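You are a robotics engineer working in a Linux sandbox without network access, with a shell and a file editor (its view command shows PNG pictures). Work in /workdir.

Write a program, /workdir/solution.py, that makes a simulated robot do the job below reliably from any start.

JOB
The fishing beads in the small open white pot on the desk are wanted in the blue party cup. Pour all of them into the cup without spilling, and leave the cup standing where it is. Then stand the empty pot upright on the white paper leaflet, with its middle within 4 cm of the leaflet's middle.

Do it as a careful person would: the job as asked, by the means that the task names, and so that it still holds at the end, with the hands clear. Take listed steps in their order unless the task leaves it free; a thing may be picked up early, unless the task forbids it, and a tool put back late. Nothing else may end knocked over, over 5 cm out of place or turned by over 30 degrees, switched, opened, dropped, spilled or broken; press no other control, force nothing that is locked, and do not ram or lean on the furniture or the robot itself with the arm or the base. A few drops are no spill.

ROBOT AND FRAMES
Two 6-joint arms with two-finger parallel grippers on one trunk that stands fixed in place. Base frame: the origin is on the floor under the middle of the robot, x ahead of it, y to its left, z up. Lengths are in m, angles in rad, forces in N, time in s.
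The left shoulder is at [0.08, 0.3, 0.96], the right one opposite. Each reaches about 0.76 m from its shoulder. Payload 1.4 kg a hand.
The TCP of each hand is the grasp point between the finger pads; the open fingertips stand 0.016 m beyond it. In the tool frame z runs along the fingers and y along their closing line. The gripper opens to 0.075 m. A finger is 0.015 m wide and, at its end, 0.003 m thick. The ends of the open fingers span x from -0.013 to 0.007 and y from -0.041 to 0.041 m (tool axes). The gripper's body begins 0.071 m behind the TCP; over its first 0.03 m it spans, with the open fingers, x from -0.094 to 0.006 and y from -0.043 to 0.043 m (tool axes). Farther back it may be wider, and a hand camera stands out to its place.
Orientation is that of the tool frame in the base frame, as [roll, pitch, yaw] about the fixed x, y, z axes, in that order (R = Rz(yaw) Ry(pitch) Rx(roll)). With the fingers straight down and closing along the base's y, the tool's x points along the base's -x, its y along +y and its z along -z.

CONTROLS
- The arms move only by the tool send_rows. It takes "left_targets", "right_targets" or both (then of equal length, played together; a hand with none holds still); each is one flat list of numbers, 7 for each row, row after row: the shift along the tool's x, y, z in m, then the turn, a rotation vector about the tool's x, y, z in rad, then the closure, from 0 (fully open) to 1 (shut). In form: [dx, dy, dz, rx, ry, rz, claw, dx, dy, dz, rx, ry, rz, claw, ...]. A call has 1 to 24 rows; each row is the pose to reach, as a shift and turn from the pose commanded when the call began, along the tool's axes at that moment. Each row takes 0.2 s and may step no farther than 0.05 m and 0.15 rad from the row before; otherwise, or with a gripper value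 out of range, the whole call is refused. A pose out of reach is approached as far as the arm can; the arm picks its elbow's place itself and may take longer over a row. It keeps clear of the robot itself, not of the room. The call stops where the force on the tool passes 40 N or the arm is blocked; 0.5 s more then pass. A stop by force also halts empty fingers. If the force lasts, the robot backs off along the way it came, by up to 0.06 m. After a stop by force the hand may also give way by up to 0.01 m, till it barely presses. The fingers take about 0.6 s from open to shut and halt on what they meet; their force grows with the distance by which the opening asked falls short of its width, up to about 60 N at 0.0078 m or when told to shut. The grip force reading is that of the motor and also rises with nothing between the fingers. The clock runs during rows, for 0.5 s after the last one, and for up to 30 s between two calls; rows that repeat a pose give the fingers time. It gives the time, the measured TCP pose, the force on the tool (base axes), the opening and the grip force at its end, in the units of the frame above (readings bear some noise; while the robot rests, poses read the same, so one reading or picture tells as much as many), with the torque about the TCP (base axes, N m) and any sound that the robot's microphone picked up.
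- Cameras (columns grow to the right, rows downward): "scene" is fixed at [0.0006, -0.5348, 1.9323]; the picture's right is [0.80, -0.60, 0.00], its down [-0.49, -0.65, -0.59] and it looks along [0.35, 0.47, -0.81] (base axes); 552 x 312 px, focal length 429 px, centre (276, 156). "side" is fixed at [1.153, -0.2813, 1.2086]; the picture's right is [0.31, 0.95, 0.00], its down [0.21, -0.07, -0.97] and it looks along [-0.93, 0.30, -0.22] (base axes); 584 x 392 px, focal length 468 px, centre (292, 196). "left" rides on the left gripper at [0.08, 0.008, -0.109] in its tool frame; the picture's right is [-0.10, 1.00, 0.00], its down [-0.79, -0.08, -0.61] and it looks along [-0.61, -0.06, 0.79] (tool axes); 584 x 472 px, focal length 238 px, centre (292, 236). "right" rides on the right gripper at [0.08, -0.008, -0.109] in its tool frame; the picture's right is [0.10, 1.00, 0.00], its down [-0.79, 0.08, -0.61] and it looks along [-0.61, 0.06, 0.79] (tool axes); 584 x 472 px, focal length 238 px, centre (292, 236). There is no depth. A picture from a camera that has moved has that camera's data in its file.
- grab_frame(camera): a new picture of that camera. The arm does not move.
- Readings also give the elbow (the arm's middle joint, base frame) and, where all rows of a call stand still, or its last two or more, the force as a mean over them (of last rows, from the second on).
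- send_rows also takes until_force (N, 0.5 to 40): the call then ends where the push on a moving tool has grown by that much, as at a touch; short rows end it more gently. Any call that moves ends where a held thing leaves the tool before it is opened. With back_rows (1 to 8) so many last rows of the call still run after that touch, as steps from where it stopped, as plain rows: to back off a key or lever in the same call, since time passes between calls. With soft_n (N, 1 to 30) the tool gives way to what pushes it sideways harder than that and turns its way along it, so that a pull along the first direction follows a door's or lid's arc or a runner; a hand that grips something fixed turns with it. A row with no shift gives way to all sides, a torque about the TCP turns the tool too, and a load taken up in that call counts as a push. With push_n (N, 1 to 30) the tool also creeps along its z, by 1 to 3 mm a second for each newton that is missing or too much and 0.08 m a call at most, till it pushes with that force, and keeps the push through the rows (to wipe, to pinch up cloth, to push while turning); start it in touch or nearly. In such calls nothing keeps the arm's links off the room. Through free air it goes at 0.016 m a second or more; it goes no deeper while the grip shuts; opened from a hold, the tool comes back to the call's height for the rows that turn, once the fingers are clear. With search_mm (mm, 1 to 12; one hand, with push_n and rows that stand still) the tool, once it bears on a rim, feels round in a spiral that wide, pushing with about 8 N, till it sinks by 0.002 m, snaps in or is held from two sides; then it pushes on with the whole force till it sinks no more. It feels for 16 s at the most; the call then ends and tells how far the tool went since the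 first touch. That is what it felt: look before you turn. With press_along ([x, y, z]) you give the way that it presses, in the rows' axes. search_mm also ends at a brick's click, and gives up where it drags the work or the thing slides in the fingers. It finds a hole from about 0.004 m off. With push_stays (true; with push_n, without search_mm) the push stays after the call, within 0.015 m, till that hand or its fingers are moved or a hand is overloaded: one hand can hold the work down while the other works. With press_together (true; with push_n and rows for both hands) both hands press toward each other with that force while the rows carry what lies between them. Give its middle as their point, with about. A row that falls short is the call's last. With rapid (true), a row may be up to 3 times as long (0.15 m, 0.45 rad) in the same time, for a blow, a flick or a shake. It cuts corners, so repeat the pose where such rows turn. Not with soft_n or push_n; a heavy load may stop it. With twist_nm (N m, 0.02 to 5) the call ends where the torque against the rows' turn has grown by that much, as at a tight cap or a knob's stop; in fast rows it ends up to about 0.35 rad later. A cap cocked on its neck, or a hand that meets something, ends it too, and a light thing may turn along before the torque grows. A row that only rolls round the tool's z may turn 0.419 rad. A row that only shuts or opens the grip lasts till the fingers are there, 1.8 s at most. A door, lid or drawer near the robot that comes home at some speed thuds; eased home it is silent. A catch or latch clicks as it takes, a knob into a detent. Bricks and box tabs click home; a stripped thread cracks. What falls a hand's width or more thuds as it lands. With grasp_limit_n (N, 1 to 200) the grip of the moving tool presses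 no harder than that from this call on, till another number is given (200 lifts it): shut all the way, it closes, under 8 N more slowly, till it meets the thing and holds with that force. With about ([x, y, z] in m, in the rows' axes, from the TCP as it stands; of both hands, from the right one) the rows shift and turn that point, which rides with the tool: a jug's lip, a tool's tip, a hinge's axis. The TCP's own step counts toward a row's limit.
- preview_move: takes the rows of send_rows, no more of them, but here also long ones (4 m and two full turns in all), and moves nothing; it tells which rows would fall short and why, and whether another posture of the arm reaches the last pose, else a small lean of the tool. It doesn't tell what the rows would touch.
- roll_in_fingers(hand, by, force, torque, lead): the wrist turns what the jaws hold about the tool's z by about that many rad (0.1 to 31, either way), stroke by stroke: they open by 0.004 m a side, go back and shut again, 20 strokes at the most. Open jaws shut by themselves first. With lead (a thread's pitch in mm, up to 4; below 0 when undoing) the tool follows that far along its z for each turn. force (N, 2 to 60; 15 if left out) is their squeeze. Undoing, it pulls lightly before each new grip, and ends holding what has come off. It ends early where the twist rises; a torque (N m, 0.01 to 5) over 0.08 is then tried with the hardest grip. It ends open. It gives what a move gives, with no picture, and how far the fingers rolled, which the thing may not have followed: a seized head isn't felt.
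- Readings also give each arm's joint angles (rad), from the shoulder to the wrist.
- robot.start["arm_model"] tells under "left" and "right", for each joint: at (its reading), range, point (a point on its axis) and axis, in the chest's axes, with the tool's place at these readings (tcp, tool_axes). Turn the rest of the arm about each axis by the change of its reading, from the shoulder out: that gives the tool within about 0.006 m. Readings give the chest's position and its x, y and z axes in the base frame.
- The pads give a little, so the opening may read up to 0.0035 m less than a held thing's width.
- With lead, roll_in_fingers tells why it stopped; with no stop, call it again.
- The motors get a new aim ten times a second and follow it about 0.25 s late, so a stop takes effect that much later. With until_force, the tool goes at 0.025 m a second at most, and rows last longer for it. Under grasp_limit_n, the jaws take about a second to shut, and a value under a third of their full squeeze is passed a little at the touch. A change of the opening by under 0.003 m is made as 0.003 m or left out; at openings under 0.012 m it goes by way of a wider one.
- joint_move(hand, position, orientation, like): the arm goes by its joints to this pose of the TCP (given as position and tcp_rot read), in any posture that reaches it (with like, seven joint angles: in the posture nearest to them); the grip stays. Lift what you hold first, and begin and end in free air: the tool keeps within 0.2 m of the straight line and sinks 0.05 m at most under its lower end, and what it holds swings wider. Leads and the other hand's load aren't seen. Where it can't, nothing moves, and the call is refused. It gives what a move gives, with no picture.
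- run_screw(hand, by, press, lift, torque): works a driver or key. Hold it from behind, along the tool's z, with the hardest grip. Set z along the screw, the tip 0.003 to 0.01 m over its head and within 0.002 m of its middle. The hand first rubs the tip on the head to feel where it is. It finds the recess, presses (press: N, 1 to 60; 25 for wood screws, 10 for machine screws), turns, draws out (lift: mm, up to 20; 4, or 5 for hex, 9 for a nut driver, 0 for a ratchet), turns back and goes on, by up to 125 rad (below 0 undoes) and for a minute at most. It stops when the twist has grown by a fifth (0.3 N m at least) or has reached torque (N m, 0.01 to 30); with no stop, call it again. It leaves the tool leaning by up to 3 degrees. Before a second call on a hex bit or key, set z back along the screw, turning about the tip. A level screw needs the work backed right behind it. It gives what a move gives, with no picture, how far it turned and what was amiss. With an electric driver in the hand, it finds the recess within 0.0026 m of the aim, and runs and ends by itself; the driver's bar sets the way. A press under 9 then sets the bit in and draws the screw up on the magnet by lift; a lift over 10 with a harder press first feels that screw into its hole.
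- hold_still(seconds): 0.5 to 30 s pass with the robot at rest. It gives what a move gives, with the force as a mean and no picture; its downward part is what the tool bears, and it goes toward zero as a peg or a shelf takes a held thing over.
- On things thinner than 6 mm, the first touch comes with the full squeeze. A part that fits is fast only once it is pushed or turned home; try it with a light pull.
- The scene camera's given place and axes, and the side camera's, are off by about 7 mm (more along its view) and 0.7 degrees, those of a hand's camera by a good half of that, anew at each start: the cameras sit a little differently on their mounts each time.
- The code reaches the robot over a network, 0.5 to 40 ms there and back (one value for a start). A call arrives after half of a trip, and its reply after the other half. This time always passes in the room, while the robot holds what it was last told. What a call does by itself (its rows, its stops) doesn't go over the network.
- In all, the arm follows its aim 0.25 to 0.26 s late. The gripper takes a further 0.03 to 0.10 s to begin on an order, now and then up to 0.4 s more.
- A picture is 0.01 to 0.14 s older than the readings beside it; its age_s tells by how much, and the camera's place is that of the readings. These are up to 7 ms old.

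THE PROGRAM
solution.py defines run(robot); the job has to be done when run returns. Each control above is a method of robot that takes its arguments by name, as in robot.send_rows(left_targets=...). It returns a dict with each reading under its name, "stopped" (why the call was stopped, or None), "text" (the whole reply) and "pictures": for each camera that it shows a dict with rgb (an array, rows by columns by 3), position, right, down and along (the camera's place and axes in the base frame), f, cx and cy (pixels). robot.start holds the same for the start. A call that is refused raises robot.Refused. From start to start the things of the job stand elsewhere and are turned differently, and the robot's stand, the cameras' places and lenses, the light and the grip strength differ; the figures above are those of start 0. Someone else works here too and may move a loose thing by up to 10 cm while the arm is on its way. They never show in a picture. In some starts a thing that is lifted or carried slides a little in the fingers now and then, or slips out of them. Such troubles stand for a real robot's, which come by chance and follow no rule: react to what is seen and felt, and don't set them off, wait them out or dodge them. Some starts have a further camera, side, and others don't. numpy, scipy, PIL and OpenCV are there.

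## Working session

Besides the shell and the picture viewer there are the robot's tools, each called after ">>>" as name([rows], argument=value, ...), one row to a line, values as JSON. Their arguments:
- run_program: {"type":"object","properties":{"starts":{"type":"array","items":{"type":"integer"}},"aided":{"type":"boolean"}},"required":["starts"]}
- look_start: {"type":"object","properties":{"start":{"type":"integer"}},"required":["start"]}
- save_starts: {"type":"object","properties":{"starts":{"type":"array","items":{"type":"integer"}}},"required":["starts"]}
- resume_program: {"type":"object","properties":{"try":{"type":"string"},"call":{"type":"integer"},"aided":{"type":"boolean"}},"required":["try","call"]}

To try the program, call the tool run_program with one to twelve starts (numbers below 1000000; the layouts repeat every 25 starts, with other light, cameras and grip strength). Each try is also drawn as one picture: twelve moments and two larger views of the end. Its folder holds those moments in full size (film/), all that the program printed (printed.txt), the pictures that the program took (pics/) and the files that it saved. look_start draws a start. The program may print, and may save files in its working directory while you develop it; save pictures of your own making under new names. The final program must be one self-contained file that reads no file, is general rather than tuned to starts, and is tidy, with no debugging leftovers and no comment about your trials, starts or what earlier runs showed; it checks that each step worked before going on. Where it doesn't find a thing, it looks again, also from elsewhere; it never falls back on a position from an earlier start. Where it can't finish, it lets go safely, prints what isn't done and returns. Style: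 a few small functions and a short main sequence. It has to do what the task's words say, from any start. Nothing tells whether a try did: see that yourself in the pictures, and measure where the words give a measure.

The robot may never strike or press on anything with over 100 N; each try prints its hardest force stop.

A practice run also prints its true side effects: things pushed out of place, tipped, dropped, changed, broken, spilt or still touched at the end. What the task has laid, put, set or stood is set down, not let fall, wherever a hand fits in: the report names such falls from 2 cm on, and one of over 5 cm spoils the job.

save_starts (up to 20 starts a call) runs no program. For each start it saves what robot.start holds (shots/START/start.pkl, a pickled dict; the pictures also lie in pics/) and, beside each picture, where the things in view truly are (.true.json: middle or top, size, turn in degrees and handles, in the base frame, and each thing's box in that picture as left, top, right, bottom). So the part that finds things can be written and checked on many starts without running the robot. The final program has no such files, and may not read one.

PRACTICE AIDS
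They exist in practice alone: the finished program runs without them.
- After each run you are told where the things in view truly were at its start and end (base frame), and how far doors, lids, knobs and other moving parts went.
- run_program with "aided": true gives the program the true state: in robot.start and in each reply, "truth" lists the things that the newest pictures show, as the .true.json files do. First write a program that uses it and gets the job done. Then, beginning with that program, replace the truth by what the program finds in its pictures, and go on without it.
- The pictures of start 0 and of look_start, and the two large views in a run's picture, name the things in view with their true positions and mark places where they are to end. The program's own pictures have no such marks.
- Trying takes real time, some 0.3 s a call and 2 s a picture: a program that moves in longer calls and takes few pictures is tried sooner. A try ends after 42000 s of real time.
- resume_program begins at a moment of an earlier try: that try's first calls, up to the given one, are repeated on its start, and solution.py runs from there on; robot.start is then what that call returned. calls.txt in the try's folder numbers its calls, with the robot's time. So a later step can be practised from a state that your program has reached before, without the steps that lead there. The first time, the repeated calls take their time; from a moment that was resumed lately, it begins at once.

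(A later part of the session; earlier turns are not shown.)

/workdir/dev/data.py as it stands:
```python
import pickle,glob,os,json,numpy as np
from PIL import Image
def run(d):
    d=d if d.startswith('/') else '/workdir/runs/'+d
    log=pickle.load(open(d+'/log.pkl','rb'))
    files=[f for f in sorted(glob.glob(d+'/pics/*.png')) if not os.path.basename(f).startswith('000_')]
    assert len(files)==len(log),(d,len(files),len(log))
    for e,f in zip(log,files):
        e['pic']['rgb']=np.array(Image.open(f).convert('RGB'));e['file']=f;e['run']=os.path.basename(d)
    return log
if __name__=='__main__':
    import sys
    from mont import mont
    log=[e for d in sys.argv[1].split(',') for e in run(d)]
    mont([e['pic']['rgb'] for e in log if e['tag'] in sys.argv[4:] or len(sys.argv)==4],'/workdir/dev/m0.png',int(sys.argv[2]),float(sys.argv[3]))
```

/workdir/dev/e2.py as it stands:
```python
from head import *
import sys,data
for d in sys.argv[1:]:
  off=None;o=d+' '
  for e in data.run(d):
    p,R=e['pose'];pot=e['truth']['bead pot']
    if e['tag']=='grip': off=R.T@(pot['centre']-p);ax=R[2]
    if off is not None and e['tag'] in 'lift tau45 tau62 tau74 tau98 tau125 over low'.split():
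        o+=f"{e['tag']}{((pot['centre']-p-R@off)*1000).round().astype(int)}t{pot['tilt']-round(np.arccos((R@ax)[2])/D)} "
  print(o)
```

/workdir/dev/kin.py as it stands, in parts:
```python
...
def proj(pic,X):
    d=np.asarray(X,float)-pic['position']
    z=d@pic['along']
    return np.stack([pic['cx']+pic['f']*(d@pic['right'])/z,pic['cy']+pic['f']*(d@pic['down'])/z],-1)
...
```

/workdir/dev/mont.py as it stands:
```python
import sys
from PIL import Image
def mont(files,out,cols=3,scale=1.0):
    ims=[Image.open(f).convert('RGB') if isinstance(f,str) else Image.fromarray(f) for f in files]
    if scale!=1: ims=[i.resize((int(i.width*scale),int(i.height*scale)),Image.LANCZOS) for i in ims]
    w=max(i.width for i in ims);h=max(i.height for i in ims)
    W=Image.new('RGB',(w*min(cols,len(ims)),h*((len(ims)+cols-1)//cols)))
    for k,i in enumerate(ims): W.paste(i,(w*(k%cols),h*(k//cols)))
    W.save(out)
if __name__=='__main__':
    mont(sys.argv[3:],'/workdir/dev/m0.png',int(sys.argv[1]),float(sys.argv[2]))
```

View /workdir/dev/m0.png

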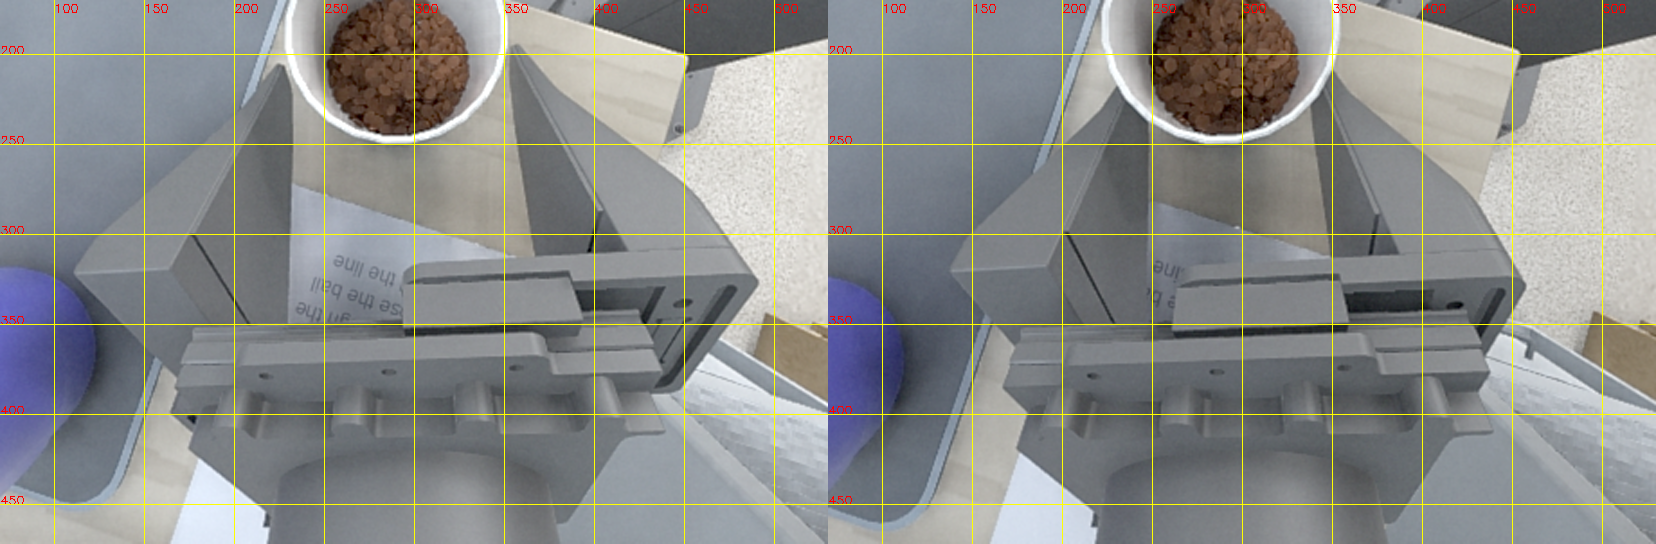

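>>> run_program(starts=[1,5,6,9,10,11,15,21], aided=true)

```text
start 1: the program ran to its end; ended at 66 s after 57 calls; force stops 0; side effects: none; picture: runs/007_start1/film.png
truly, at the start (base frame, m): bead pot middle [0.464, -0.062, 0.79], turned 163.0 degrees; blue party cup middle [0.646, -0.062, 0.822], turned 40.0 degrees; reel leaflet middle [0.576, 0.046, 0.761], turned -45.0 degrees; humidity dial middle [0.395, 0.397, 0.798], turned to 0.0 degrees (shut 0.0, open 180.0); tan stone middle [0.674, -0.188, 0.778], turned -25.0 degrees; control key middle [0.72, -0.218, 0.783], slid to -0.0 (shut 0.0, open 0.003); alt key middle [0.745, -0.243, 0.783], slid to -0.0 (shut 0.0, open 0.003); left shift key middle [0.736, -0.203, 0.783], slid to -0.0 (shut 0.0, open 0.003); silver swivel middle [0.706, 0.105, 0.813], turned -66.0 degrees; silver swivel middle [0.724, 0.119, 0.813], turned -65.0 degrees; z key middle [0.758, -0.225, 0.783], slid to -0.0 (shut 0.0, open 0.003); caps key middle [0.748, -0.187, 0.783], slid to -0.0 (shut 0.0, open 0.003); silver swivel middle [0.741, 0.136, 0.812], turned -42.0 degrees; x key middle [0.772, -0.239, 0.783], slid to -0.0 (shut 0.0, open 0.003); silver swivel middle [0.754, 0.149, 0.812], turned -49.0 degrees; a key middle [0.768, -0.206, 0.783], slid to -0.0 (shut 0.0, open 0.003)
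truly, at the end (base frame, m): bead pot middle [0.583, 0.047, 0.791], turned -176.0 degrees; blue party cup middle [0.646, -0.062, 0.822], turned 40.0 degrees; reel leaflet middle [0.576, 0.046, 0.761], turned -45.0 degrees; silver swivel middle [0.706, 0.105, 0.813], turned -66.0 degrees; silver swivel middle [0.724, 0.119, 0.813], turned -65.0 degrees; clear swivel box lid middle [0.74, 0.111, 0.827], turned to -0.0 degrees (shut 0.0, open 110.0); silver swivel middle [0.741, 0.136, 0.812], turned -42.0 degrees; clear swivel box middle [0.743, 0.113, 0.816], turned -51.0 degrees; silver swivel middle [0.754, 0.149, 0.812], turned -49.0 degrees; gold swivel middle [0.728, 0.076, 0.813], turned -46.0 degrees; black reel case lid middle [0.739, 0.099, 0.805], turned to -0.0 degrees (shut 0.0, open 110.0); gold swivel middle [0.748, 0.091, 0.813], turned -50.0 degrees; gold swivel middle [0.763, 0.106, 0.813], turned -54.0 degrees; black reel case middle [0.74, 0.101, 0.781], turned -41.0 degrees; gold swivel middle [0.782, 0.118, 0.812], turned -57.0 degrees; tan stone middle [0.674, -0.188, 0.778], turned -25.0 degrees
truly, parts that move: humidity dial turns from 0 (shut) to 180 (open) degrees: 0 at the start, 0 to 0 on the way, 0 at the end; control key slides from 0 (shut) to 3 (open) mm: -0 at the start, -0 to -0 on the way, -0 at the end; alt key slides from 0 (shut) to 3 (open) mm: -0 at the start, -0 to -0 on the way, -0 at the end; left shift key slides from 0 (shut) to 3 (open) mm: -0 at the start, -0 to -0 on the way, -0 at the end; z key slides from 0 (shut) to 3 (open) mm: -0 at the start, -0 to -0 on the way, -0 at the end; caps key slides from 0 (shut) to 3 (open) mm: -0 at the start, -0 to -0 on the way, -0 at the end; x key slides from 0 (shut) to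 3 (open) mm: -0 at the start, -0 to -0 on the way, -0 at the end; a key slides from 0 (shut) to 3 (open) mm: -0 at the start, -0 to -0 on the way, -0 at the end

start 5: the program ran to its end; ended at 66 s after 56 calls; force stops 0; side effects: none; picture: runs/007_start5/film.png
truly, at the start (base frame, m): bead pot middle [0.499, -0.028, 0.79], turned -27.0 degrees; blue party cup middle [0.64, -0.078, 0.822], turned -125.0 degrees; reel leaflet middle [0.612, 0.081, 0.761], turned -45.0 degrees; humidity dial middle [0.43, 0.433, 0.798], turned to 0.0 degrees (shut 0.0, open 180.0); tan stone middle [0.71, -0.152, 0.778], turned -25.0 degrees; silver swivel middle [0.741, 0.14, 0.813], turned -66.0 degrees; control key middle [0.755, -0.182, 0.783], slid to -0.0 (shut 0.0, open 0.003); alt key middle [0.78, -0.207, 0.783], slid to -0.0 (shut 0.0, open 0.003); silver swivel middle [0.776, 0.171, 0.812], turned -42.0 degrees; left shift key middle [0.771, -0.168, 0.783], slid to -0.0 (shut 0.0, open 0.003); clear swivel box lid middle [0.775, 0.146, 0.827], turned to -0.0 degrees (shut 0.0, open 110.0); silver swivel middle [0.79, 0.184, 0.812], turned -49.0 degrees; clear swivel box middle [0.778, 0.149, 0.816], turned -51.0 degrees; gold swivel middle [0.764, 0.111, 0.813], turned -46.0 degrees; black reel case lid middle [0.774, 0.134, 0.805], turned to -0.0 degrees (shut 0.0, open 110.0); z key middle [0.793, -0.19, 0.783], slid to -0.0 (shut 0.0, open 0.003)
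truly, at the end (base frame, m): bead pot middle [0.617, 0.077, 0.791], turned -13.0 degrees; blue party cup middle [0.64, -0.078, 0.822], turned -125.0 degrees; reel leaflet middle [0.612, 0.081, 0.761], turned -45.0 degrees; silver swivel middle [0.741, 0.14, 0.813], turned -66.0 degrees; silver swivel middle [0.759, 0.154, 0.813], turned -65.0 degrees; clear swivel box lid middle [0.775, 0.146, 0.827], turned to -0.0 degrees (shut 0.0, open 110.0); silver swivel middle [0.776, 0.171, 0.812], turned -42.0 degrees; clear swivel box middle [0.778, 0.149, 0.816], turned -51.0 degrees; silver swivel middle [0.79, 0.184, 0.812], turned -49.0 degrees; gold swivel middle [0.764, 0.111, 0.813], turned -46.0 degrees; black reel case lid middle [0.774, 0.134, 0.805], turned to -0.0 degrees (shut 0.0, open 110.0); gold swivel middle [0.784, 0.127, 0.813], turned -50.0 degrees; gold swivel middle [0.799, 0.142, 0.813], turned -54.0 degrees; black reel case middle [0.776, 0.137, 0.781], turned -41.0 degrees; gold swivel middle [0.817, 0.153, 0.812], turned -57.0 degrees; humidity dial middle [0.43, 0.433, 0.798], turned to 0.0 degrees (shut 0.0, open 180.0)
truly, parts that move: humidity dial turns from 0 (shut) to 180 (open) degrees: 0 at the start, 0 to 0 on the way, 0 at the end; control key slides from 0 (shut) to 3 (open) mm: -0 at the start, -0 to -0 on the way, -0 at the end; alt key slides from 0 (shut) to 3 (open) mm: -0 at the start, -0 to -0 on the way, -0 at the end; left shift key slides from 0 (shut) to 3 (open) mm: -0 at the start, -0 to -0 on the way, -0 at the end; clear swivel box lid turns from 0 (shut) to 110 (open) degrees: -0 at the start, -0 to -0 on the way, -0 at the end; black reel case lid turns from 0 (shut) to 110 (open) degrees: -0 at the start, -0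 to -0 on the way, -0 at the end; z key slides from 0 (shut) to 3 (open) mm: -0 at the start, -0 to -0 on the way, -0 at the end; caps key slides from 0 (shut) to 3 (open) mm: -0 at the start, -0 to -0 on the way, -0 at the end

start 6: the program ran to its end; ended at 68 s after 58 calls; force stops 0; side effects: none; picture: runs/007_start6/film.png
truly, at the start (base frame, m): bead pot middle [0.445, 0.008, 0.79], turned 51.0 degrees; blue party cup middle [0.665, 0.014, 0.822], turned -45.0 degrees; reel leaflet middle [0.576, 0.117, 0.761], turned -45.0 degrees; humidity dial middle [0.395, 0.468, 0.798], turned to 0.0 degrees (shut 0.0, open 180.0); silver swivel middle [0.706, 0.175, 0.813], turned -66.0 degrees; tan stone middle [0.674, -0.117, 0.778], turned -25.0 degrees; clear swivel box lid middle [0.74, 0.182, 0.827], turned to -0.0 degrees (shut 0.0, open 110.0); control key middle [0.72, -0.147, 0.783], slid to -0.0 (shut 0.0, open 0.003); clear swivel box middle [0.743, 0.184, 0.816], turned -51.0 degrees; black reel case lid middle [0.739, 0.17, 0.805], turned to -0.0 degrees (shut 0.0, open 110.0); dehumidifier power button middle [0.225, 0.624, 0.796], slid to -0.0 (shut 0.0, open 0.003); black reel case middle [0.74, 0.172, 0.781], turned -41.0 degrees; alt key middle [0.745, -0.172, 0.783], slid to -0.0 (shut 0.0, open 0.003); left shift key middle [0.736, -0.132, 0.783], slid to -0.0 (shut 0.0, open 0.003); z key middle [0.758, -0.154, 0.783], slid to -0.0 (shut 0.0, open 0.003); x key middle [0.772, -0.168, 0.783], slid to -0.0 (shut 0.0, open 0.003)
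truly, at the end (base frame, m): bead pot middle [0.582, 0.116, 0.791], turned 84.0 degrees; blue party cup middle [0.665, 0.014, 0.822], turned -45.0 degrees; reel leaflet middle [0.576, 0.117, 0.761], turned -45.0 degrees; silver swivel middle [0.706, 0.175, 0.813], turned -66.0 degrees; silver swivel middle [0.724, 0.19, 0.813], turned -65.0 degrees; clear swivel box lid middle [0.74, 0.182, 0.827], turned to -0.0 degrees (shut 0.0, open 110.0); silver swivel middle [0.741, 0.206, 0.812], turned -42.0 degrees; clear swivel box middle [0.743, 0.184, 0.816], turned -51.0 degrees; silver swivel middle [0.754, 0.219, 0.812], turned -49.0 degrees; gold swivel middle [0.728, 0.146, 0.813], turned -46.0 degrees; black reel case lid middle [0.739, 0.17, 0.805], turned to -0.0 degrees (shut 0.0, open 110.0); gold swivel middle [0.748, 0.162, 0.813], turned -50.0 degrees; gold swivel middle [0.763, 0.177, 0.813], turned -54.0 degrees; black reel case middle [0.74, 0.172, 0.781], turned -41.0 degrees; gold swivel middle [0.782, 0.189, 0.812], turned -57.0 degrees; humidity dial middle [0.395, 0.468, 0.798], turned to 0.0 degrees (shut 0.0, open 180.0)
truly, parts that move: humidity dial turns from 0 (shut) to 180 (open) degrees: 0 at the start, 0 to 0 on the way, 0 at the end; clear swivel box lid turns from 0 (shut) to 110 (open) degrees: -0 at the start, -0 to -0 on the way, -0 at the end; control key slides from 0 (shut) to 3 (open) mm: -0 at the start, -0 to -0 on the way, -0 at the end; black reel case lid turns from 0 (shut) to 110 (open) degrees: -0 at the start, -0 to -0 on the way, -0 at the end; dehumidifier power button slides from 0 (shut) to 3 (open) mm: -0 at the start, -0 to -0 on the way, -0 at the end; alt key slides from 0 (shut) to 3 (open) mm: -0 at the start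, -0 to -0 on the way, -0 at the end; left shift key slides from 0 (shut) to 3 (open) mm: -0 at the start, -0 to -0 on the way, -0 at the end; z key slides from 0 (shut) to 3 (open) mm: -0 at the start, -0 to -0 on the way, -0 at the end

start 9: the program ran to its end; ended at 64 s after 57 calls; force stops 0; side effects: none; picture: runs/007_start9/film.png
truly, at the start (base frame, m): bead pot middle [0.433, -0.048, 0.79], turned -104.0 degrees; blue party cup middle [0.603, -0.029, 0.822], turned -136.0 degrees; reel leaflet middle [0.541, 0.081, 0.761], turned -45.0 degrees; humidity dial middle [0.359, 0.433, 0.798], turned to 0.0 degrees (shut 0.0, open 180.0); tan stone middle [0.639, -0.152, 0.778], turned -25.0 degrees; silver swivel middle [0.67, 0.14, 0.813], turned -66.0 degrees; control key middle [0.684, -0.182, 0.783], slid to -0.0 (shut 0.0, open 0.003); alt key middle [0.709, -0.207, 0.783], slid to -0.0 (shut 0.0, open 0.003); left shift key middle [0.701, -0.168, 0.783], slid to -0.0 (shut 0.0, open 0.003); clear swivel box lid middle [0.704, 0.146, 0.827], turned to -0.0 degrees (shut 0.0, open 110.0); clear swivel box middle [0.707, 0.149, 0.816], turned -51.0 degrees; z key middle [0.723, -0.19, 0.783], slid to -0.0 (shut 0.0, open 0.003); black reel case lid middle [0.703, 0.134, 0.805], turned to -0.0 degrees (shut 0.0, open 110.0); caps key middle [0.713, -0.151, 0.783], slid to -0.0 (shut 0.0, open 0.003); x key middle [0.736, -0.203, 0.783], slid to -0.0 (shut 0.0, open 0.003); black reel case middle [0.705, 0.137, 0.781], turned -41.0 degrees
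truly, at the end (base frame, m): bead pot middle [0.542, 0.079, 0.791], turned -85.0 degrees; blue party cup middle [0.603, -0.029, 0.822], turned -136.0 degrees; reel leaflet middle [0.541, 0.081, 0.761], turned -45.0 degrees; silver swivel middle [0.67, 0.14, 0.813], turned -66.0 degrees; silver swivel middle [0.688, 0.154, 0.813], turned -65.0 degrees; clear swivel box lid middle [0.704, 0.146, 0.827], turned to -0.0 degrees (shut 0.0, open 110.0); silver swivel middle [0.706, 0.171, 0.812], turned -42.0 degrees; clear swivel box middle [0.707, 0.149, 0.816], turned -51.0 degrees; silver swivel middle [0.719, 0.184, 0.812], turned -49.0 degrees; gold swivel middle [0.693, 0.111, 0.813], turned -46.0 degrees; black reel case lid middle [0.703, 0.134, 0.805], turned to -0.0 degrees (shut 0.0, open 110.0); gold swivel middle [0.713, 0.127, 0.813], turned -50.0 degrees; gold swivel middle [0.728, 0.142, 0.813], turned -54.0 degrees; black reel case middle [0.705, 0.137, 0.781], turned -41.0 degrees; gold swivel middle [0.746, 0.153, 0.812], turned -57.0 degrees; tan stone middle [0.639, -0.152, 0.778], turned -25.0 degrees
truly, parts that move: humidity dial turns from 0 (shut) to 180 (open) degrees: 0 at the start, 0 to 0 on the way, 0 at the end; control key slides from 0 (shut) to 3 (open) mm: -0 at the start, -0 to -0 on the way, -0 at the end; alt key slides from 0 (shut) to 3 (open) mm: -0 at the start, -0 to -0 on the way, -0 at the end; left shift key slides from 0 (shut) to 3 (open) mm: -0 at the start, -0 to -0 on the way, -0 at the end; clear swivel box lid turns from 0 (shut) to 110 (open) degrees: -0 at the start, -0 to -0 on the way, -0 at the end; z key slides from 0 (shut) to 3 (open) mm: -0 at the start, -0 to -0 on the way, -0 at the end; black reel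 case lid turns from 0 (shut) to 110 (open) degrees: -0 at the start, -0 to -0 on the way, -0 at the end; caps key slides from 0 (shut) to 3 (open) mm: -0 at the start, -0 to -0 on the way, -0 at the end

start 10: the program ran to its end; ended at 64 s after 58 calls; force stops 0; side effects: none; picture: runs/007_start10/film.png
truly, at the start (base frame, m): bead pot middle [0.399, -0.01, 0.79], turned -129.0 degrees; blue party cup middle [0.525, -0.041, 0.822], turned 137.0 degrees; reel leaflet middle [0.506, 0.117, 0.761], turned -45.0 degrees; humidity dial middle [0.324, 0.468, 0.798], turned to 0.0 degrees (shut 0.0, open 180.0); tan stone middle [0.603, -0.117, 0.778], turned -25.0 degrees; silver swivel middle [0.67, 0.206, 0.812], turned -42.0 degrees; clear swivel box lid middle [0.669, 0.182, 0.827], turned to -0.0 degrees (shut 0.0, open 110.0); silver swivel middle [0.684, 0.219, 0.812], turned -49.0 degrees; clear swivel box middle [0.672, 0.184, 0.816], turned -51.0 degrees; black reel case lid middle [0.668, 0.17, 0.805], turned to -0.0 degrees (shut 0.0, open 110.0); control key middle [0.649, -0.147, 0.783], slid to -0.0 (shut 0.0, open 0.003); alt key middle [0.674, -0.172, 0.783], slid to -0.0 (shut 0.0, open 0.003); black reel case middle [0.67, 0.172, 0.781], turned -41.0 degrees; left shift key middle [0.665, -0.132, 0.783], slid to -0.0 (shut 0.0, open 0.003); z key middle [0.687, -0.154, 0.783], slid to -0.0 (shut 0.0, open 0.003); gold swivel middle [0.711, 0.189, 0.812], turned -57.0 degrees
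truly, at the end (base frame, m): bead pot middle [0.508, 0.115, 0.791], turned -104.0 degrees; blue party cup middle [0.525, -0.041, 0.822], turned 137.0 degrees; reel leaflet middle [0.506, 0.117, 0.761], turned -45.0 degrees; silver swivel middle [0.635, 0.175, 0.813], turned -66.0 degrees; silver swivel middle [0.653, 0.19, 0.813], turned -65.0 degrees; clear swivel box lid middle [0.669, 0.182, 0.827], turned to -0.0 degrees (shut 0.0, open 110.0); silver swivel middle [0.67, 0.206, 0.812], turned -42.0 degrees; clear swivel box middle [0.672, 0.184, 0.816], turned -51.0 degrees; silver swivel middle [0.684, 0.219, 0.812], turned -49.0 degrees; gold swivel middle [0.658, 0.146, 0.813], turned -46.0 degrees; black reel case lid middle [0.668, 0.17, 0.805], turned to -0.0 degrees (shut 0.0, open 110.0); gold swivel middle [0.678, 0.162, 0.813], turned -50.0 degrees; gold swivel middle [0.693, 0.177, 0.813], turned -54.0 degrees; black reel case middle [0.67, 0.172, 0.781], turned -41.0 degrees; gold swivel middle [0.711, 0.189, 0.812], turned -57.0 degrees; tan stone middle [0.603, -0.117, 0.778], turned -25.0 degrees
truly, parts that move: humidity dial turns from 0 (shut) to 180 (open) degrees: 0 at the start, 0 to 0 on the way, 0 at the end; clear swivel box lid turns from 0 (shut) to 110 (open) degrees: -0 at the start, -0 to -0 on the way, -0 at the end; black reel case lid turns from 0 (shut) to 110 (open) degrees: -0 at the start, -0 to -0 on the way, -0 at the end; control key slides from 0 (shut) to 3 (open) mm: -0 at the start, -0 to -0 on the way, -0 at the end; alt key slides from 0 (shut) to 3 (open) mm: -0 at the start, -0 to -0 on the way, -0 at the end; left shift key slides from 0 (shut) to 3 (open) mm: -0 at the start, -0 to -0 on the way, -0 at the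 end; z key slides from 0 (shut) to 3 (open) mm: -0 at the start, -0 to -0 on the way, -0 at the end; escape key slides from 0 (shut) to 3 (open) mm: -0 at the start, -0 to -0 on the way, -0 at the end

start 11: the program ran to its end; ended at 66 s after 57 calls; force stops 0; side effects: none; picture: runs/007_start11/film.png
truly, at the start (base frame, m): bead pot middle [0.397, -0.002, 0.79], turned -17.0 degrees; blue party cup middle [0.593, -0.062, 0.822], turned -48.0 degrees; reel leaflet middle [0.541, 0.081, 0.761], turned -45.0 degrees; humidity dial middle [0.359, 0.433, 0.798], turned to 0.0 degrees (shut 0.0, open 180.0); tan stone middle [0.639, -0.152, 0.778], turned -25.0 degrees; silver swivel middle [0.67, 0.14, 0.813], turned -66.0 degrees; control key middle [0.684, -0.182, 0.783], slid to -0.0 (shut 0.0, open 0.003); silver swivel middle [0.688, 0.154, 0.813], turned -65.0 degrees; silver swivel middle [0.706, 0.171, 0.812], turned -42.0 degrees; alt key middle [0.709, -0.207, 0.783], slid to -0.0 (shut 0.0, open 0.003); clear swivel box lid middle [0.704, 0.146, 0.827], turned to -0.0 degrees (shut 0.0, open 110.0); left shift key middle [0.701, -0.168, 0.783], slid to -0.0 (shut 0.0, open 0.003); clear swivel box middle [0.707, 0.149, 0.816], turned -51.0 degrees; black reel case lid middle [0.703, 0.134, 0.805], turned to -0.0 degrees (shut 0.0, open 110.0); gold swivel middle [0.693, 0.111, 0.813], turned -46.0 degrees; z key middle [0.723, -0.19, 0.783], slid to -0.0 (shut 0.0, open 0.003)
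truly, at the end (base frame, m): bead pot middle [0.545, 0.078, 0.791], turned 13.0 degrees; blue party cup middle [0.593, -0.062, 0.822], turned -48.0 degrees; reel leaflet middle [0.541, 0.081, 0.761], turned -45.0 degrees; silver swivel middle [0.67, 0.14, 0.813], turned -66.0 degrees; silver swivel middle [0.688, 0.154, 0.813], turned -65.0 degrees; clear swivel box lid middle [0.704, 0.146, 0.827], turned to -0.0 degrees (shut 0.0, open 110.0); silver swivel middle [0.706, 0.171, 0.812], turned -42.0 degrees; clear swivel box middle [0.707, 0.149, 0.816], turned -51.0 degrees; silver swivel middle [0.719, 0.184, 0.812], turned -49.0 degrees; gold swivel middle [0.693, 0.111, 0.813], turned -46.0 degrees; black reel case lid middle [0.703, 0.134, 0.805], turned to -0.0 degrees (shut 0.0, open 110.0); gold swivel middle [0.713, 0.127, 0.813], turned -50.0 degrees; gold swivel middle [0.728, 0.142, 0.813], turned -54.0 degrees; black reel case middle [0.705, 0.137, 0.781], turned -41.0 degrees; gold swivel middle [0.746, 0.153, 0.812], turned -57.0 degrees; tan stone middle [0.639, -0.152, 0.778], turned -25.0 degrees
truly, parts that move: humidity dial turns from 0 (shut) to 180 (open) degrees: 0 at the start, 0 to 0 on the way, 0 at the end; control key slides from 0 (shut) to 3 (open) mm: -0 at the start, -0 to -0 on the way, -0 at the end; alt key slides from 0 (shut) to 3 (open) mm: -0 at the start, -0 to -0 on the way, -0 at the end; clear swivel box lid turns from 0 (shut) to 110 (open) degrees: -0 at the start, -0 to -0 on the way, -0 at the end; left shift key slides from 0 (shut) to 3 (open) mm: -0 at the start, -0 to -0 on the way, -0 at the end; black reel case lid turns from 0 (shut) to 110 (open) degrees: -0 at the start, -0 to -0 on the way, -0 at the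 end; z key slides from 0 (shut) to 3 (open) mm: -0 at the start, -0 to -0 on the way, -0 at the end; caps key slides from 0 (shut) to 3 (open) mm: -0 at the start, -0 to -0 on the way, -0 at the end

start 15: the program ran to its end; ended at 65 s after 57 calls; force stops 0; side effects: none; picture: runs/007_start15/film.png
truly, at the start (base frame, m): bead pot middle [0.412, -0.023, 0.79], turned 153.0 degrees; blue party cup middle [0.629, -0.021, 0.822], turned -45.0 degrees; reel leaflet middle [0.541, 0.081, 0.761], turned -45.0 degrees; humidity dial middle [0.359, 0.433, 0.798], turned to 0.0 degrees (shut 0.0, open 180.0); tan stone middle [0.639, -0.152, 0.778], turned -25.0 degrees; control key middle [0.684, -0.182, 0.783], slid to -0.0 (shut 0.0, open 0.003); silver swivel middle [0.67, 0.14, 0.813], turned -66.0 degrees; alt key middle [0.709, -0.207, 0.783], slid to -0.0 (shut 0.0, open 0.003); left shift key middle [0.701, -0.168, 0.783], slid to -0.0 (shut 0.0, open 0.003); clear swivel box lid middle [0.704, 0.146, 0.827], turned to -0.0 degrees (shut 0.0, open 110.0); z key middle [0.723, -0.19, 0.783], slid to -0.0 (shut 0.0, open 0.003); clear swivel box middle [0.707, 0.149, 0.816], turned -51.0 degrees; caps key middle [0.713, -0.151, 0.783], slid to -0.0 (shut 0.0, open 0.003); black reel case lid middle [0.703, 0.134, 0.805], turned to -0.0 degrees (shut 0.0, open 110.0); dehumidifier power button middle [0.19, 0.588, 0.796], slid to -0.0 (shut 0.0, open 0.003); x key middle [0.736, -0.203, 0.783], slid to -0.0 (shut 0.0, open 0.003)
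truly, at the end (base frame, m): bead pot middle [0.545, 0.077, 0.791], turned 176.0 degrees; blue party cup middle [0.629, -0.021, 0.822], turned -45.0 degrees; reel leaflet middle [0.541, 0.081, 0.761], turned -45.0 degrees; silver swivel middle [0.67, 0.14, 0.813], turned -66.0 degrees; silver swivel middle [0.688, 0.154, 0.813], turned -65.0 degrees; clear swivel box lid middle [0.704, 0.146, 0.827], turned to -0.0 degrees (shut 0.0, open 110.0); silver swivel middle [0.706, 0.171, 0.812], turned -42.0 degrees; clear swivel box middle [0.707, 0.149, 0.816], turned -51.0 degrees; silver swivel middle [0.719, 0.184, 0.812], turned -49.0 degrees; gold swivel middle [0.693, 0.111, 0.813], turned -46.0 degrees; black reel case lid middle [0.703, 0.134, 0.805], turned to -0.0 degrees (shut 0.0, open 110.0); gold swivel middle [0.713, 0.127, 0.813], turned -50.0 degrees; gold swivel middle [0.728, 0.142, 0.813], turned -54.0 degrees; black reel case middle [0.705, 0.137, 0.781], turned -41.0 degrees; gold swivel middle [0.746, 0.153, 0.812], turned -57.0 degrees; tan stone middle [0.639, -0.152, 0.778], turned -25.0 degrees
truly, parts that move: humidity dial turns from 0 (shut) to 180 (open) degrees: 0 at the start, 0 to 0 on the way, 0 at the end; control key slides from 0 (shut) to 3 (open) mm: -0 at the start, -0 to -0 on the way, -0 at the end; alt key slides from 0 (shut) to 3 (open) mm: -0 at the start, -0 to -0 on the way, -0 at the end; left shift key slides from 0 (shut) to 3 (open) mm: -0 at the start, -0 to -0 on the way, -0 at the end; clear swivel box lid turns from 0 (shut) to 110 (open) degrees: -0 at the start, -0 to -0 on the way, -0 at the end; z key slides from 0 (shut) to 3 (open) mm: -0 at the start, -0 to -0 on the way, -0 at the end; caps key slides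 from 0 (shut) to 3 (open) mm: -0 at the start, -0 to -0 on the way, -0 at the end; black reel case lid turns from 0 (shut) to 110 (open) degrees: -0 at the start, -0 to -0 on the way, -0 at the end

start 21: the program ran to its end; ended at 67 s after 57 calls; force stops 0; side effects: none; picture: runs/007_start21/film.png
truly, at the start (base frame, m): bead pot middle [0.422, -0.006, 0.79], turned 11.0 degrees; blue party cup middle [0.547, -0.026, 0.822], turned -138.0 degrees; reel leaflet middle [0.506, 0.117, 0.761], turned -45.0 degrees; humidity dial middle [0.324, 0.468, 0.798], turned to 0.0 degrees (shut 0.0, open 180.0); tan stone middle [0.603, -0.117, 0.778], turned -25.0 degrees; clear swivel box lid middle [0.669, 0.182, 0.827], turned to -0.0 degrees (shut 0.0, open 110.0); clear swivel box middle [0.672, 0.184, 0.816], turned -51.0 degrees; black reel case lid middle [0.668, 0.17, 0.805], turned to -0.0 degrees (shut 0.0, open 110.0); control key middle [0.649, -0.147, 0.783], slid to -0.0 (shut 0.0, open 0.003); black reel case middle [0.67, 0.172, 0.781], turned -41.0 degrees; alt key middle [0.674, -0.172, 0.783], slid to -0.0 (shut 0.0, open 0.003); left shift key middle [0.665, -0.132, 0.783], slid to -0.0 (shut 0.0, open 0.003); z key middle [0.687, -0.154, 0.783], slid to -0.0 (shut 0.0, open 0.003); x key middle [0.701, -0.168, 0.783], slid to -0.0 (shut 0.0, open 0.003); caps key middle [0.677, -0.116, 0.783], slid to -0.0 (shut 0.0, open 0.003); c key middle [0.715, -0.182, 0.783], slid to -0.0 (shut 0.0, open 0.003)
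truly, at the end (base frame, m): bead pot middle [0.51, 0.115, 0.791], turned 31.0 degrees; blue party cup middle [0.547, -0.026, 0.822], turned -138.0 degrees; reel leaflet middle [0.506, 0.117, 0.761], turned -45.0 degrees; silver swivel middle [0.635, 0.175, 0.813], turned -66.0 degrees; silver swivel middle [0.653, 0.19, 0.813], turned -65.0 degrees; clear swivel box lid middle [0.669, 0.182, 0.827], turned to -0.0 degrees (shut 0.0, open 110.0); silver swivel middle [0.67, 0.206, 0.812], turned -42.0 degrees; clear swivel box middle [0.672, 0.184, 0.816], turned -51.0 degrees; silver swivel middle [0.684, 0.219, 0.812], turned -49.0 degrees; gold swivel middle [0.658, 0.146, 0.813], turned -46.0 degrees; black reel case lid middle [0.668, 0.17, 0.805], turned to -0.0 degrees (shut 0.0, open 110.0); gold swivel middle [0.678, 0.162, 0.813], turned -50.0 degrees; gold swivel middle [0.693, 0.177, 0.813], turned -54.0 degrees; black reel case middle [0.67, 0.172, 0.781], turned -41.0 degrees; gold swivel middle [0.711, 0.189, 0.812], turned -57.0 degrees; tan stone middle [0.603, -0.117, 0.778], turned -25.0 degrees
truly, parts that move: humidity dial turns from 0 (shut) to 180 (open) degrees: 0 at the start, 0 to 0 on the way, 0 at the end; clear swivel box lid turns from 0 (shut) to 110 (open) degrees: -0 at the start, -0 to -0 on the way, -0 at the end; black reel case lid turns from 0 (shut) to 110 (open) degrees: -0 at the start, -0 to -0 on the way, -0 at the end; control key slides from 0 (shut) to 3 (open) mm: -0 at the start, -0 to -0 on the way, -0 at the end; alt key slides from 0 (shut) to 3 (open) mm: -0 at the start, -0 to -0 on the way, -0 at the end; left shift key slides from 0 (shut) to 3 (open) mm: -0 at the start, -0 to -0 on the way, -0 at the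 end; z key slides from 0 (shut) to 3 (open) mm: -0 at the start, -0 to -0 on the way, -0 at the end; x key slides from 0 (shut) to 3 (open) mm: -0 at the start, -0 to -0 on the way, -0 at the end
```

```bash
cd /workdir/dev; python3 e2.py $(cd ../runs; ls -d 007*) | cut -c1-200; cat > e3.py <<'E'
import data,glob,numpy as np,cv2,kin
from mont import mont
rows=[[] for _ in range(4)]
for d in sorted(glob.glob('/workdir/runs/007*')):
    L={e['tag']:e for e in data.run(d) if e['cam']=='left'}
    for k,(t,w) in enumerate((('lookB',45),('h0.15',45),('h0.035',70),('end0',60))):
        e=L[t];c=np.array(e['truth']['bead pot']['centre'])+[0,0,.02]
        u=kin.proj(e['pic'],c)
        im=cv2.getRectSubPix(e['pic']['rgb'],(2*w,2*w),tuple(map(float,u)))
        rows[k].append(cv2.resize(im,(210,210),interpolation=cv2.INTER_CUBIC))
    print(e['pic']['f'],end=' ')
mont(sum(rows,[]),'m0.png',8)
E
python3 e3.py
```

```text
007_start1 lift[ 2 -1 -2]t0 tau45[ 2 -1 -6]t0 tau62[  3  -1 -10]t0 tau74[  3  -1 -13]t0 tau98[ -1  -2 -13]t-1 tau125[  2  -1 -15]t-1 over[ 3 -3  2]t-1 low[2 0 1]t0 
007_start10 lift[-1 -2  0]t0 tau45[-2 -2 -1]t0 tau62[-4 -1 -3]t0 tau74[-6 -1 -5]t-1 tau98[-6  0 -4]t-1 tau125[-4  1 -4]t-1 over[ 0 -2  3]t0 low[ 0 -1  2]t-1 
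007_start11 lift[  1   0 -33]t-1 tau45[ 22   6 -37]t2 tau62[ 25  11 -31]t1 tau74[ 27  -3 -26]t0 tau98[ 27 -14 -17]t0 tau125[ 32 -11  -3]t0 over[  3  -9 -36]t2 low[  1  -3 -41]t2 
007_start15 lift[0 1 0]t0 tau45[-6  5 13]t-1 tau62[-7  3 14]t-2 tau74[-9  0 16]t-1 tau98[-12   0  17]t-1 tau125[-18   5  21]t0 over[-3  9  3]t-1 low[-2  3  2]t1 
007_start21 lift[ 1 -1 -2]t2 tau45[ -2  -1 -12]t-2 tau62[ -2   0 -14]t-2 tau74[ -4  -1 -15]t-3 tau98[ -1  -1 -18]t-3 tau125[  7  -3 -19]t-3 over[ 5 -6  1]t2 low[ 3 -3  1]t3 
007_start5 lift[-1  1  1]t0 tau45[-2  2 -2]t3 tau62[-2  2 -2]t2 tau74[-1  2 -4]t2 tau98[-7 -4 -5]t-1 tau125[-10  -1  -9]t-1 over[-1 -4  4]t3 low[-1 -4  3]t3 
007_start6 lift[-1 -2 -3]t1 tau45[ 1 -2 -8]t-1 tau62[ 1 -2 -8]t-1 tau74[ -2  -3 -10]t-2 tau98[ -2  -4 -12]t-2 tau125[  4  -2 -11]t-3 over[ 3 -7 -1]t1 low[ 0 -5 -1]t1 
007_start9 lift[1 0 0]t0 tau45[ 0  1 -4]t0 tau62[ 1  3 -5]t0 tau74[-2  0 -5]t0 tau98[-4  0 -6]t1 tau125[-1  1 -5]t1 over[3 0 3]t0 low[1 0 1]t0 
237.8 237.8 237.8 237.8 237.8 237.8 237.8 237.8 
```

View /workdir/dev/m0.png

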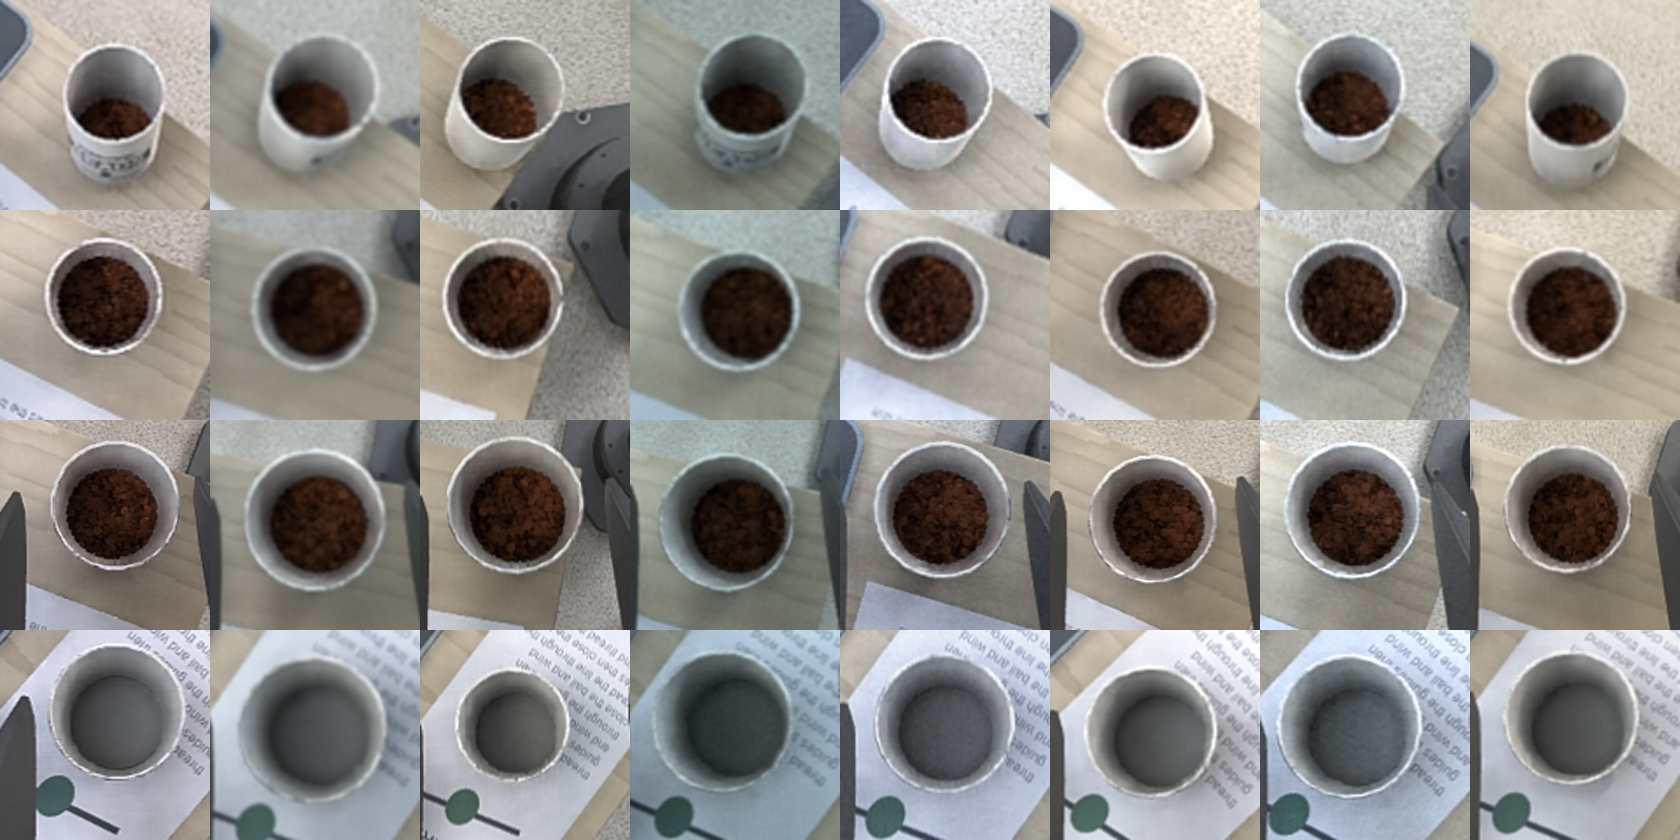

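```bash
cd /workdir/dev; sed -n '13,26p' ../runs/007_start11/log.txt | cut -c1-170; tail -16 ../runs/007_start11/log.txt | cut -c1-150; python3 data.py 007_start11 4 .7 grip lift0 lift tau74 tau98 tau110 low down
```

```text
left 1 err [0.8 0.5 3.4] [-0.3 -0.3  0.2] None [0.42 1.02 1.36 0.87 0.88 1.39] [1.9, -0.3, 0.4] 0.0536 16.9 []
   grip [([0.397, -0.002, 0.79], 0), ([0.593, -0.062, 0.822], 0), ([0.541, 0.081, 0.761], 0)][ 0.398 -0.002  0.791]
left 3 err [-2.   1.1 -7.9] [ 0.5  0.9 -0.1] None [0.42 0.94 1.36 0.96 0.88 1.41] [-1.7, 0.6, -1.0] 0.054 17.2 []
   lift0 [([0.395, 0.0, 0.79], 0), ([0.593, -0.062, 0.822], 0), ([0.541, 0.081, 0.761], 0)][ 0.395 -0.001  0.822]
left 7 err [  1.6   0.3 -10.5] [ 0.9  0.7 -0.1] None [0.42 0.62 1.35 1.13 0.88 1.65] [0.9, 0.1, -2.4] 0.0536 16.1 []
   lift [([0.399, -0.002, 0.925], 1), ([0.593, -0.062, 0.822], 0), ([0.541, 0.081, 0.761], 0)][ 0.399 -0.002  0.96 ]
left 22 err [-1.4  4.3 -9.6] [0.3 1.7 0.3] None [0.41 0.94 0.62 0.82 1.36 1.79] [-12.6, 5.0, -5.1] 0.0536 16.5 []
   tau45 [([0.64, -0.022, 0.987], 45), ([0.593, -0.062, 0.822], 0), ([0.541, 0.081, 0.761], 0)][ 0.618 -0.027  1.025]
left 11 err [-0.8  3.3 -9.8] [0.5 1.5 0.2] None [0.5  0.96 0.65 0.72 1.62 1.54] [7.0, -2.9, 1.5] 0.054 17.3 []
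   tau62 [([0.646, -0.039, 0.96], 62), ([0.593, -0.062, 0.822], 0), ([0.541, 0.081, 0.761], 0)][ 0.62  -0.049  0.993]
left 13 err [-2.3  0.2 -1. ] [0.5 0.6 0.4] None [0.49 1.   0.68 0.52 1.38 1.13] [-4.2, 1.1, -0.3] 0.054 16.9 []
   tau74 [([0.643, -0.081, 0.954], 73), ([0.593, -0.062, 0.822], 0), ([0.541, 0.081, 0.761], 0)][ 0.615 -0.077  0.981]
left 22 err [ -1.9   0.8 -17.2] [1.3 2.1 0.4] None [0.44 0.99 0.93 0.2  1.11 0.86] [2.7, -1.9, -1.0] 0.054 17.3 []
   tau86 [([0.635, -0.085, 0.922], 83), ([0.593, -0.062, 0.822], 0), ([0.541, 0.081, 0.761], 0)][ 0.608 -0.072  0.945]
   low [([0.541, 0.084, 0.819], 3), ([0.593, -0.062, 0.822], 0), ([0.541, 0.081, 0.761], 0)][0.54  0.087 0.861]
left 2 err [2.6 4.  3.2] [ 0.4 -0.5  0.5] None [0.15 1.04 1.02 1.02 0.88 1.66] [0.3, 0.7, 0.4] 0.0529 16.5 []
left 2 err [1.5 3.  2.7] [ 0.4 -0.3  0.4] None [0.15 1.04 1.02 1.01 0.88 1.66] [-5.0, 0.8, 1.3] 0.0529 15.9 []
left 2 err [2.  2.9 0.1] [ 0.4 -0.3  0.3] None [0.15 1.06 1.03 1.   0.88 1.66] [-7.1, 0.1, 0.4] 0.0526 14.5 []
left 2 err [2.  2.7 2.6] [ 0.4 -0.3  0.3] None [0.15 1.06 1.03 0.99 0.88 1.66] [2.6, 0.7, 1.3] 0.0522 16.1 []
left 2 err [1.8 2.1 4.3] [ 0.1 -0.3  0.1] None [0.15 1.07 1.03 0.98 0.88 1.66] [10.1, 1.4, 1.3] 0.0522 15.9 []
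left 2 err [3.3 1.3 8.4] [-0.5 -0.9  0.2] None [0.15 1.07 1.03 0.96 0.87 1.66] [-1.6, -0.3, 2.7] 0.0522 16.1 []
left 2 err [ 4.   0.9 12.8] [-0.5 -1.3  0.1] None [0.15 1.07 1.04 0.95 0.87 1.66] [0.5, 0.5, 3.1] 0.0522 16.5 []
left 2 err [ 5.3  0.  16.9] [-1.1 -1.7  0.1] None [0.15 1.08 1.04 0.94 0.86 1.66] [5.2, 0.8, 3.0] 0.0522 15.9 []
   down [([0.546, 0.078, 0.792], 1), ([0.593, -0.062, 0.822], 0), ([0.541, 0.081, 0.761], 0)][0.545 0.083 0.839]
left 1 err [ 5.6  0.4 17.6] [-1.3 -1.8  0.2] None [0.15 1.08 1.04 0.94 0.86 1.66] [-0.5, 0.0, -0.3] 0.0749 0.0 []
   open [([0.545, 0.078, 0.791], 0), ([0.593, -0.062, 0.822], 0), ([0.541, 0.081, 0.761], 0)][0.545 0.084 0.84 ]
left 3 err [ -1.    1.9 -10.7] [-0.  1. -0.] None [0.15 1.   0.96 1.13 0.87 1.68] [-6.6, 0.5, -1.6] 0.0749 0.2 []
   end0 [([0.545, 0.078, 0.791], 0), ([0.593, -0.062, 0.822], 0), ([0.541, 0.081, 0.761], 0)][0.538 0.085 0.891]
left 5 err [ 0.9  1.7 -3.7] [ 0.  -0.1 -0.2] None [-0.11  0.75  1.16  1.16  0.88  1.69] [5.5, 1.0, -1.9] 0.0749 0.0 []
   end [([0.545, 0.078, 0.791], 0), ([0.593, -0.062, 0.822], 0), ([0.541, 0.081, 0.761], 0)][0.542 0.213 0.957]
```

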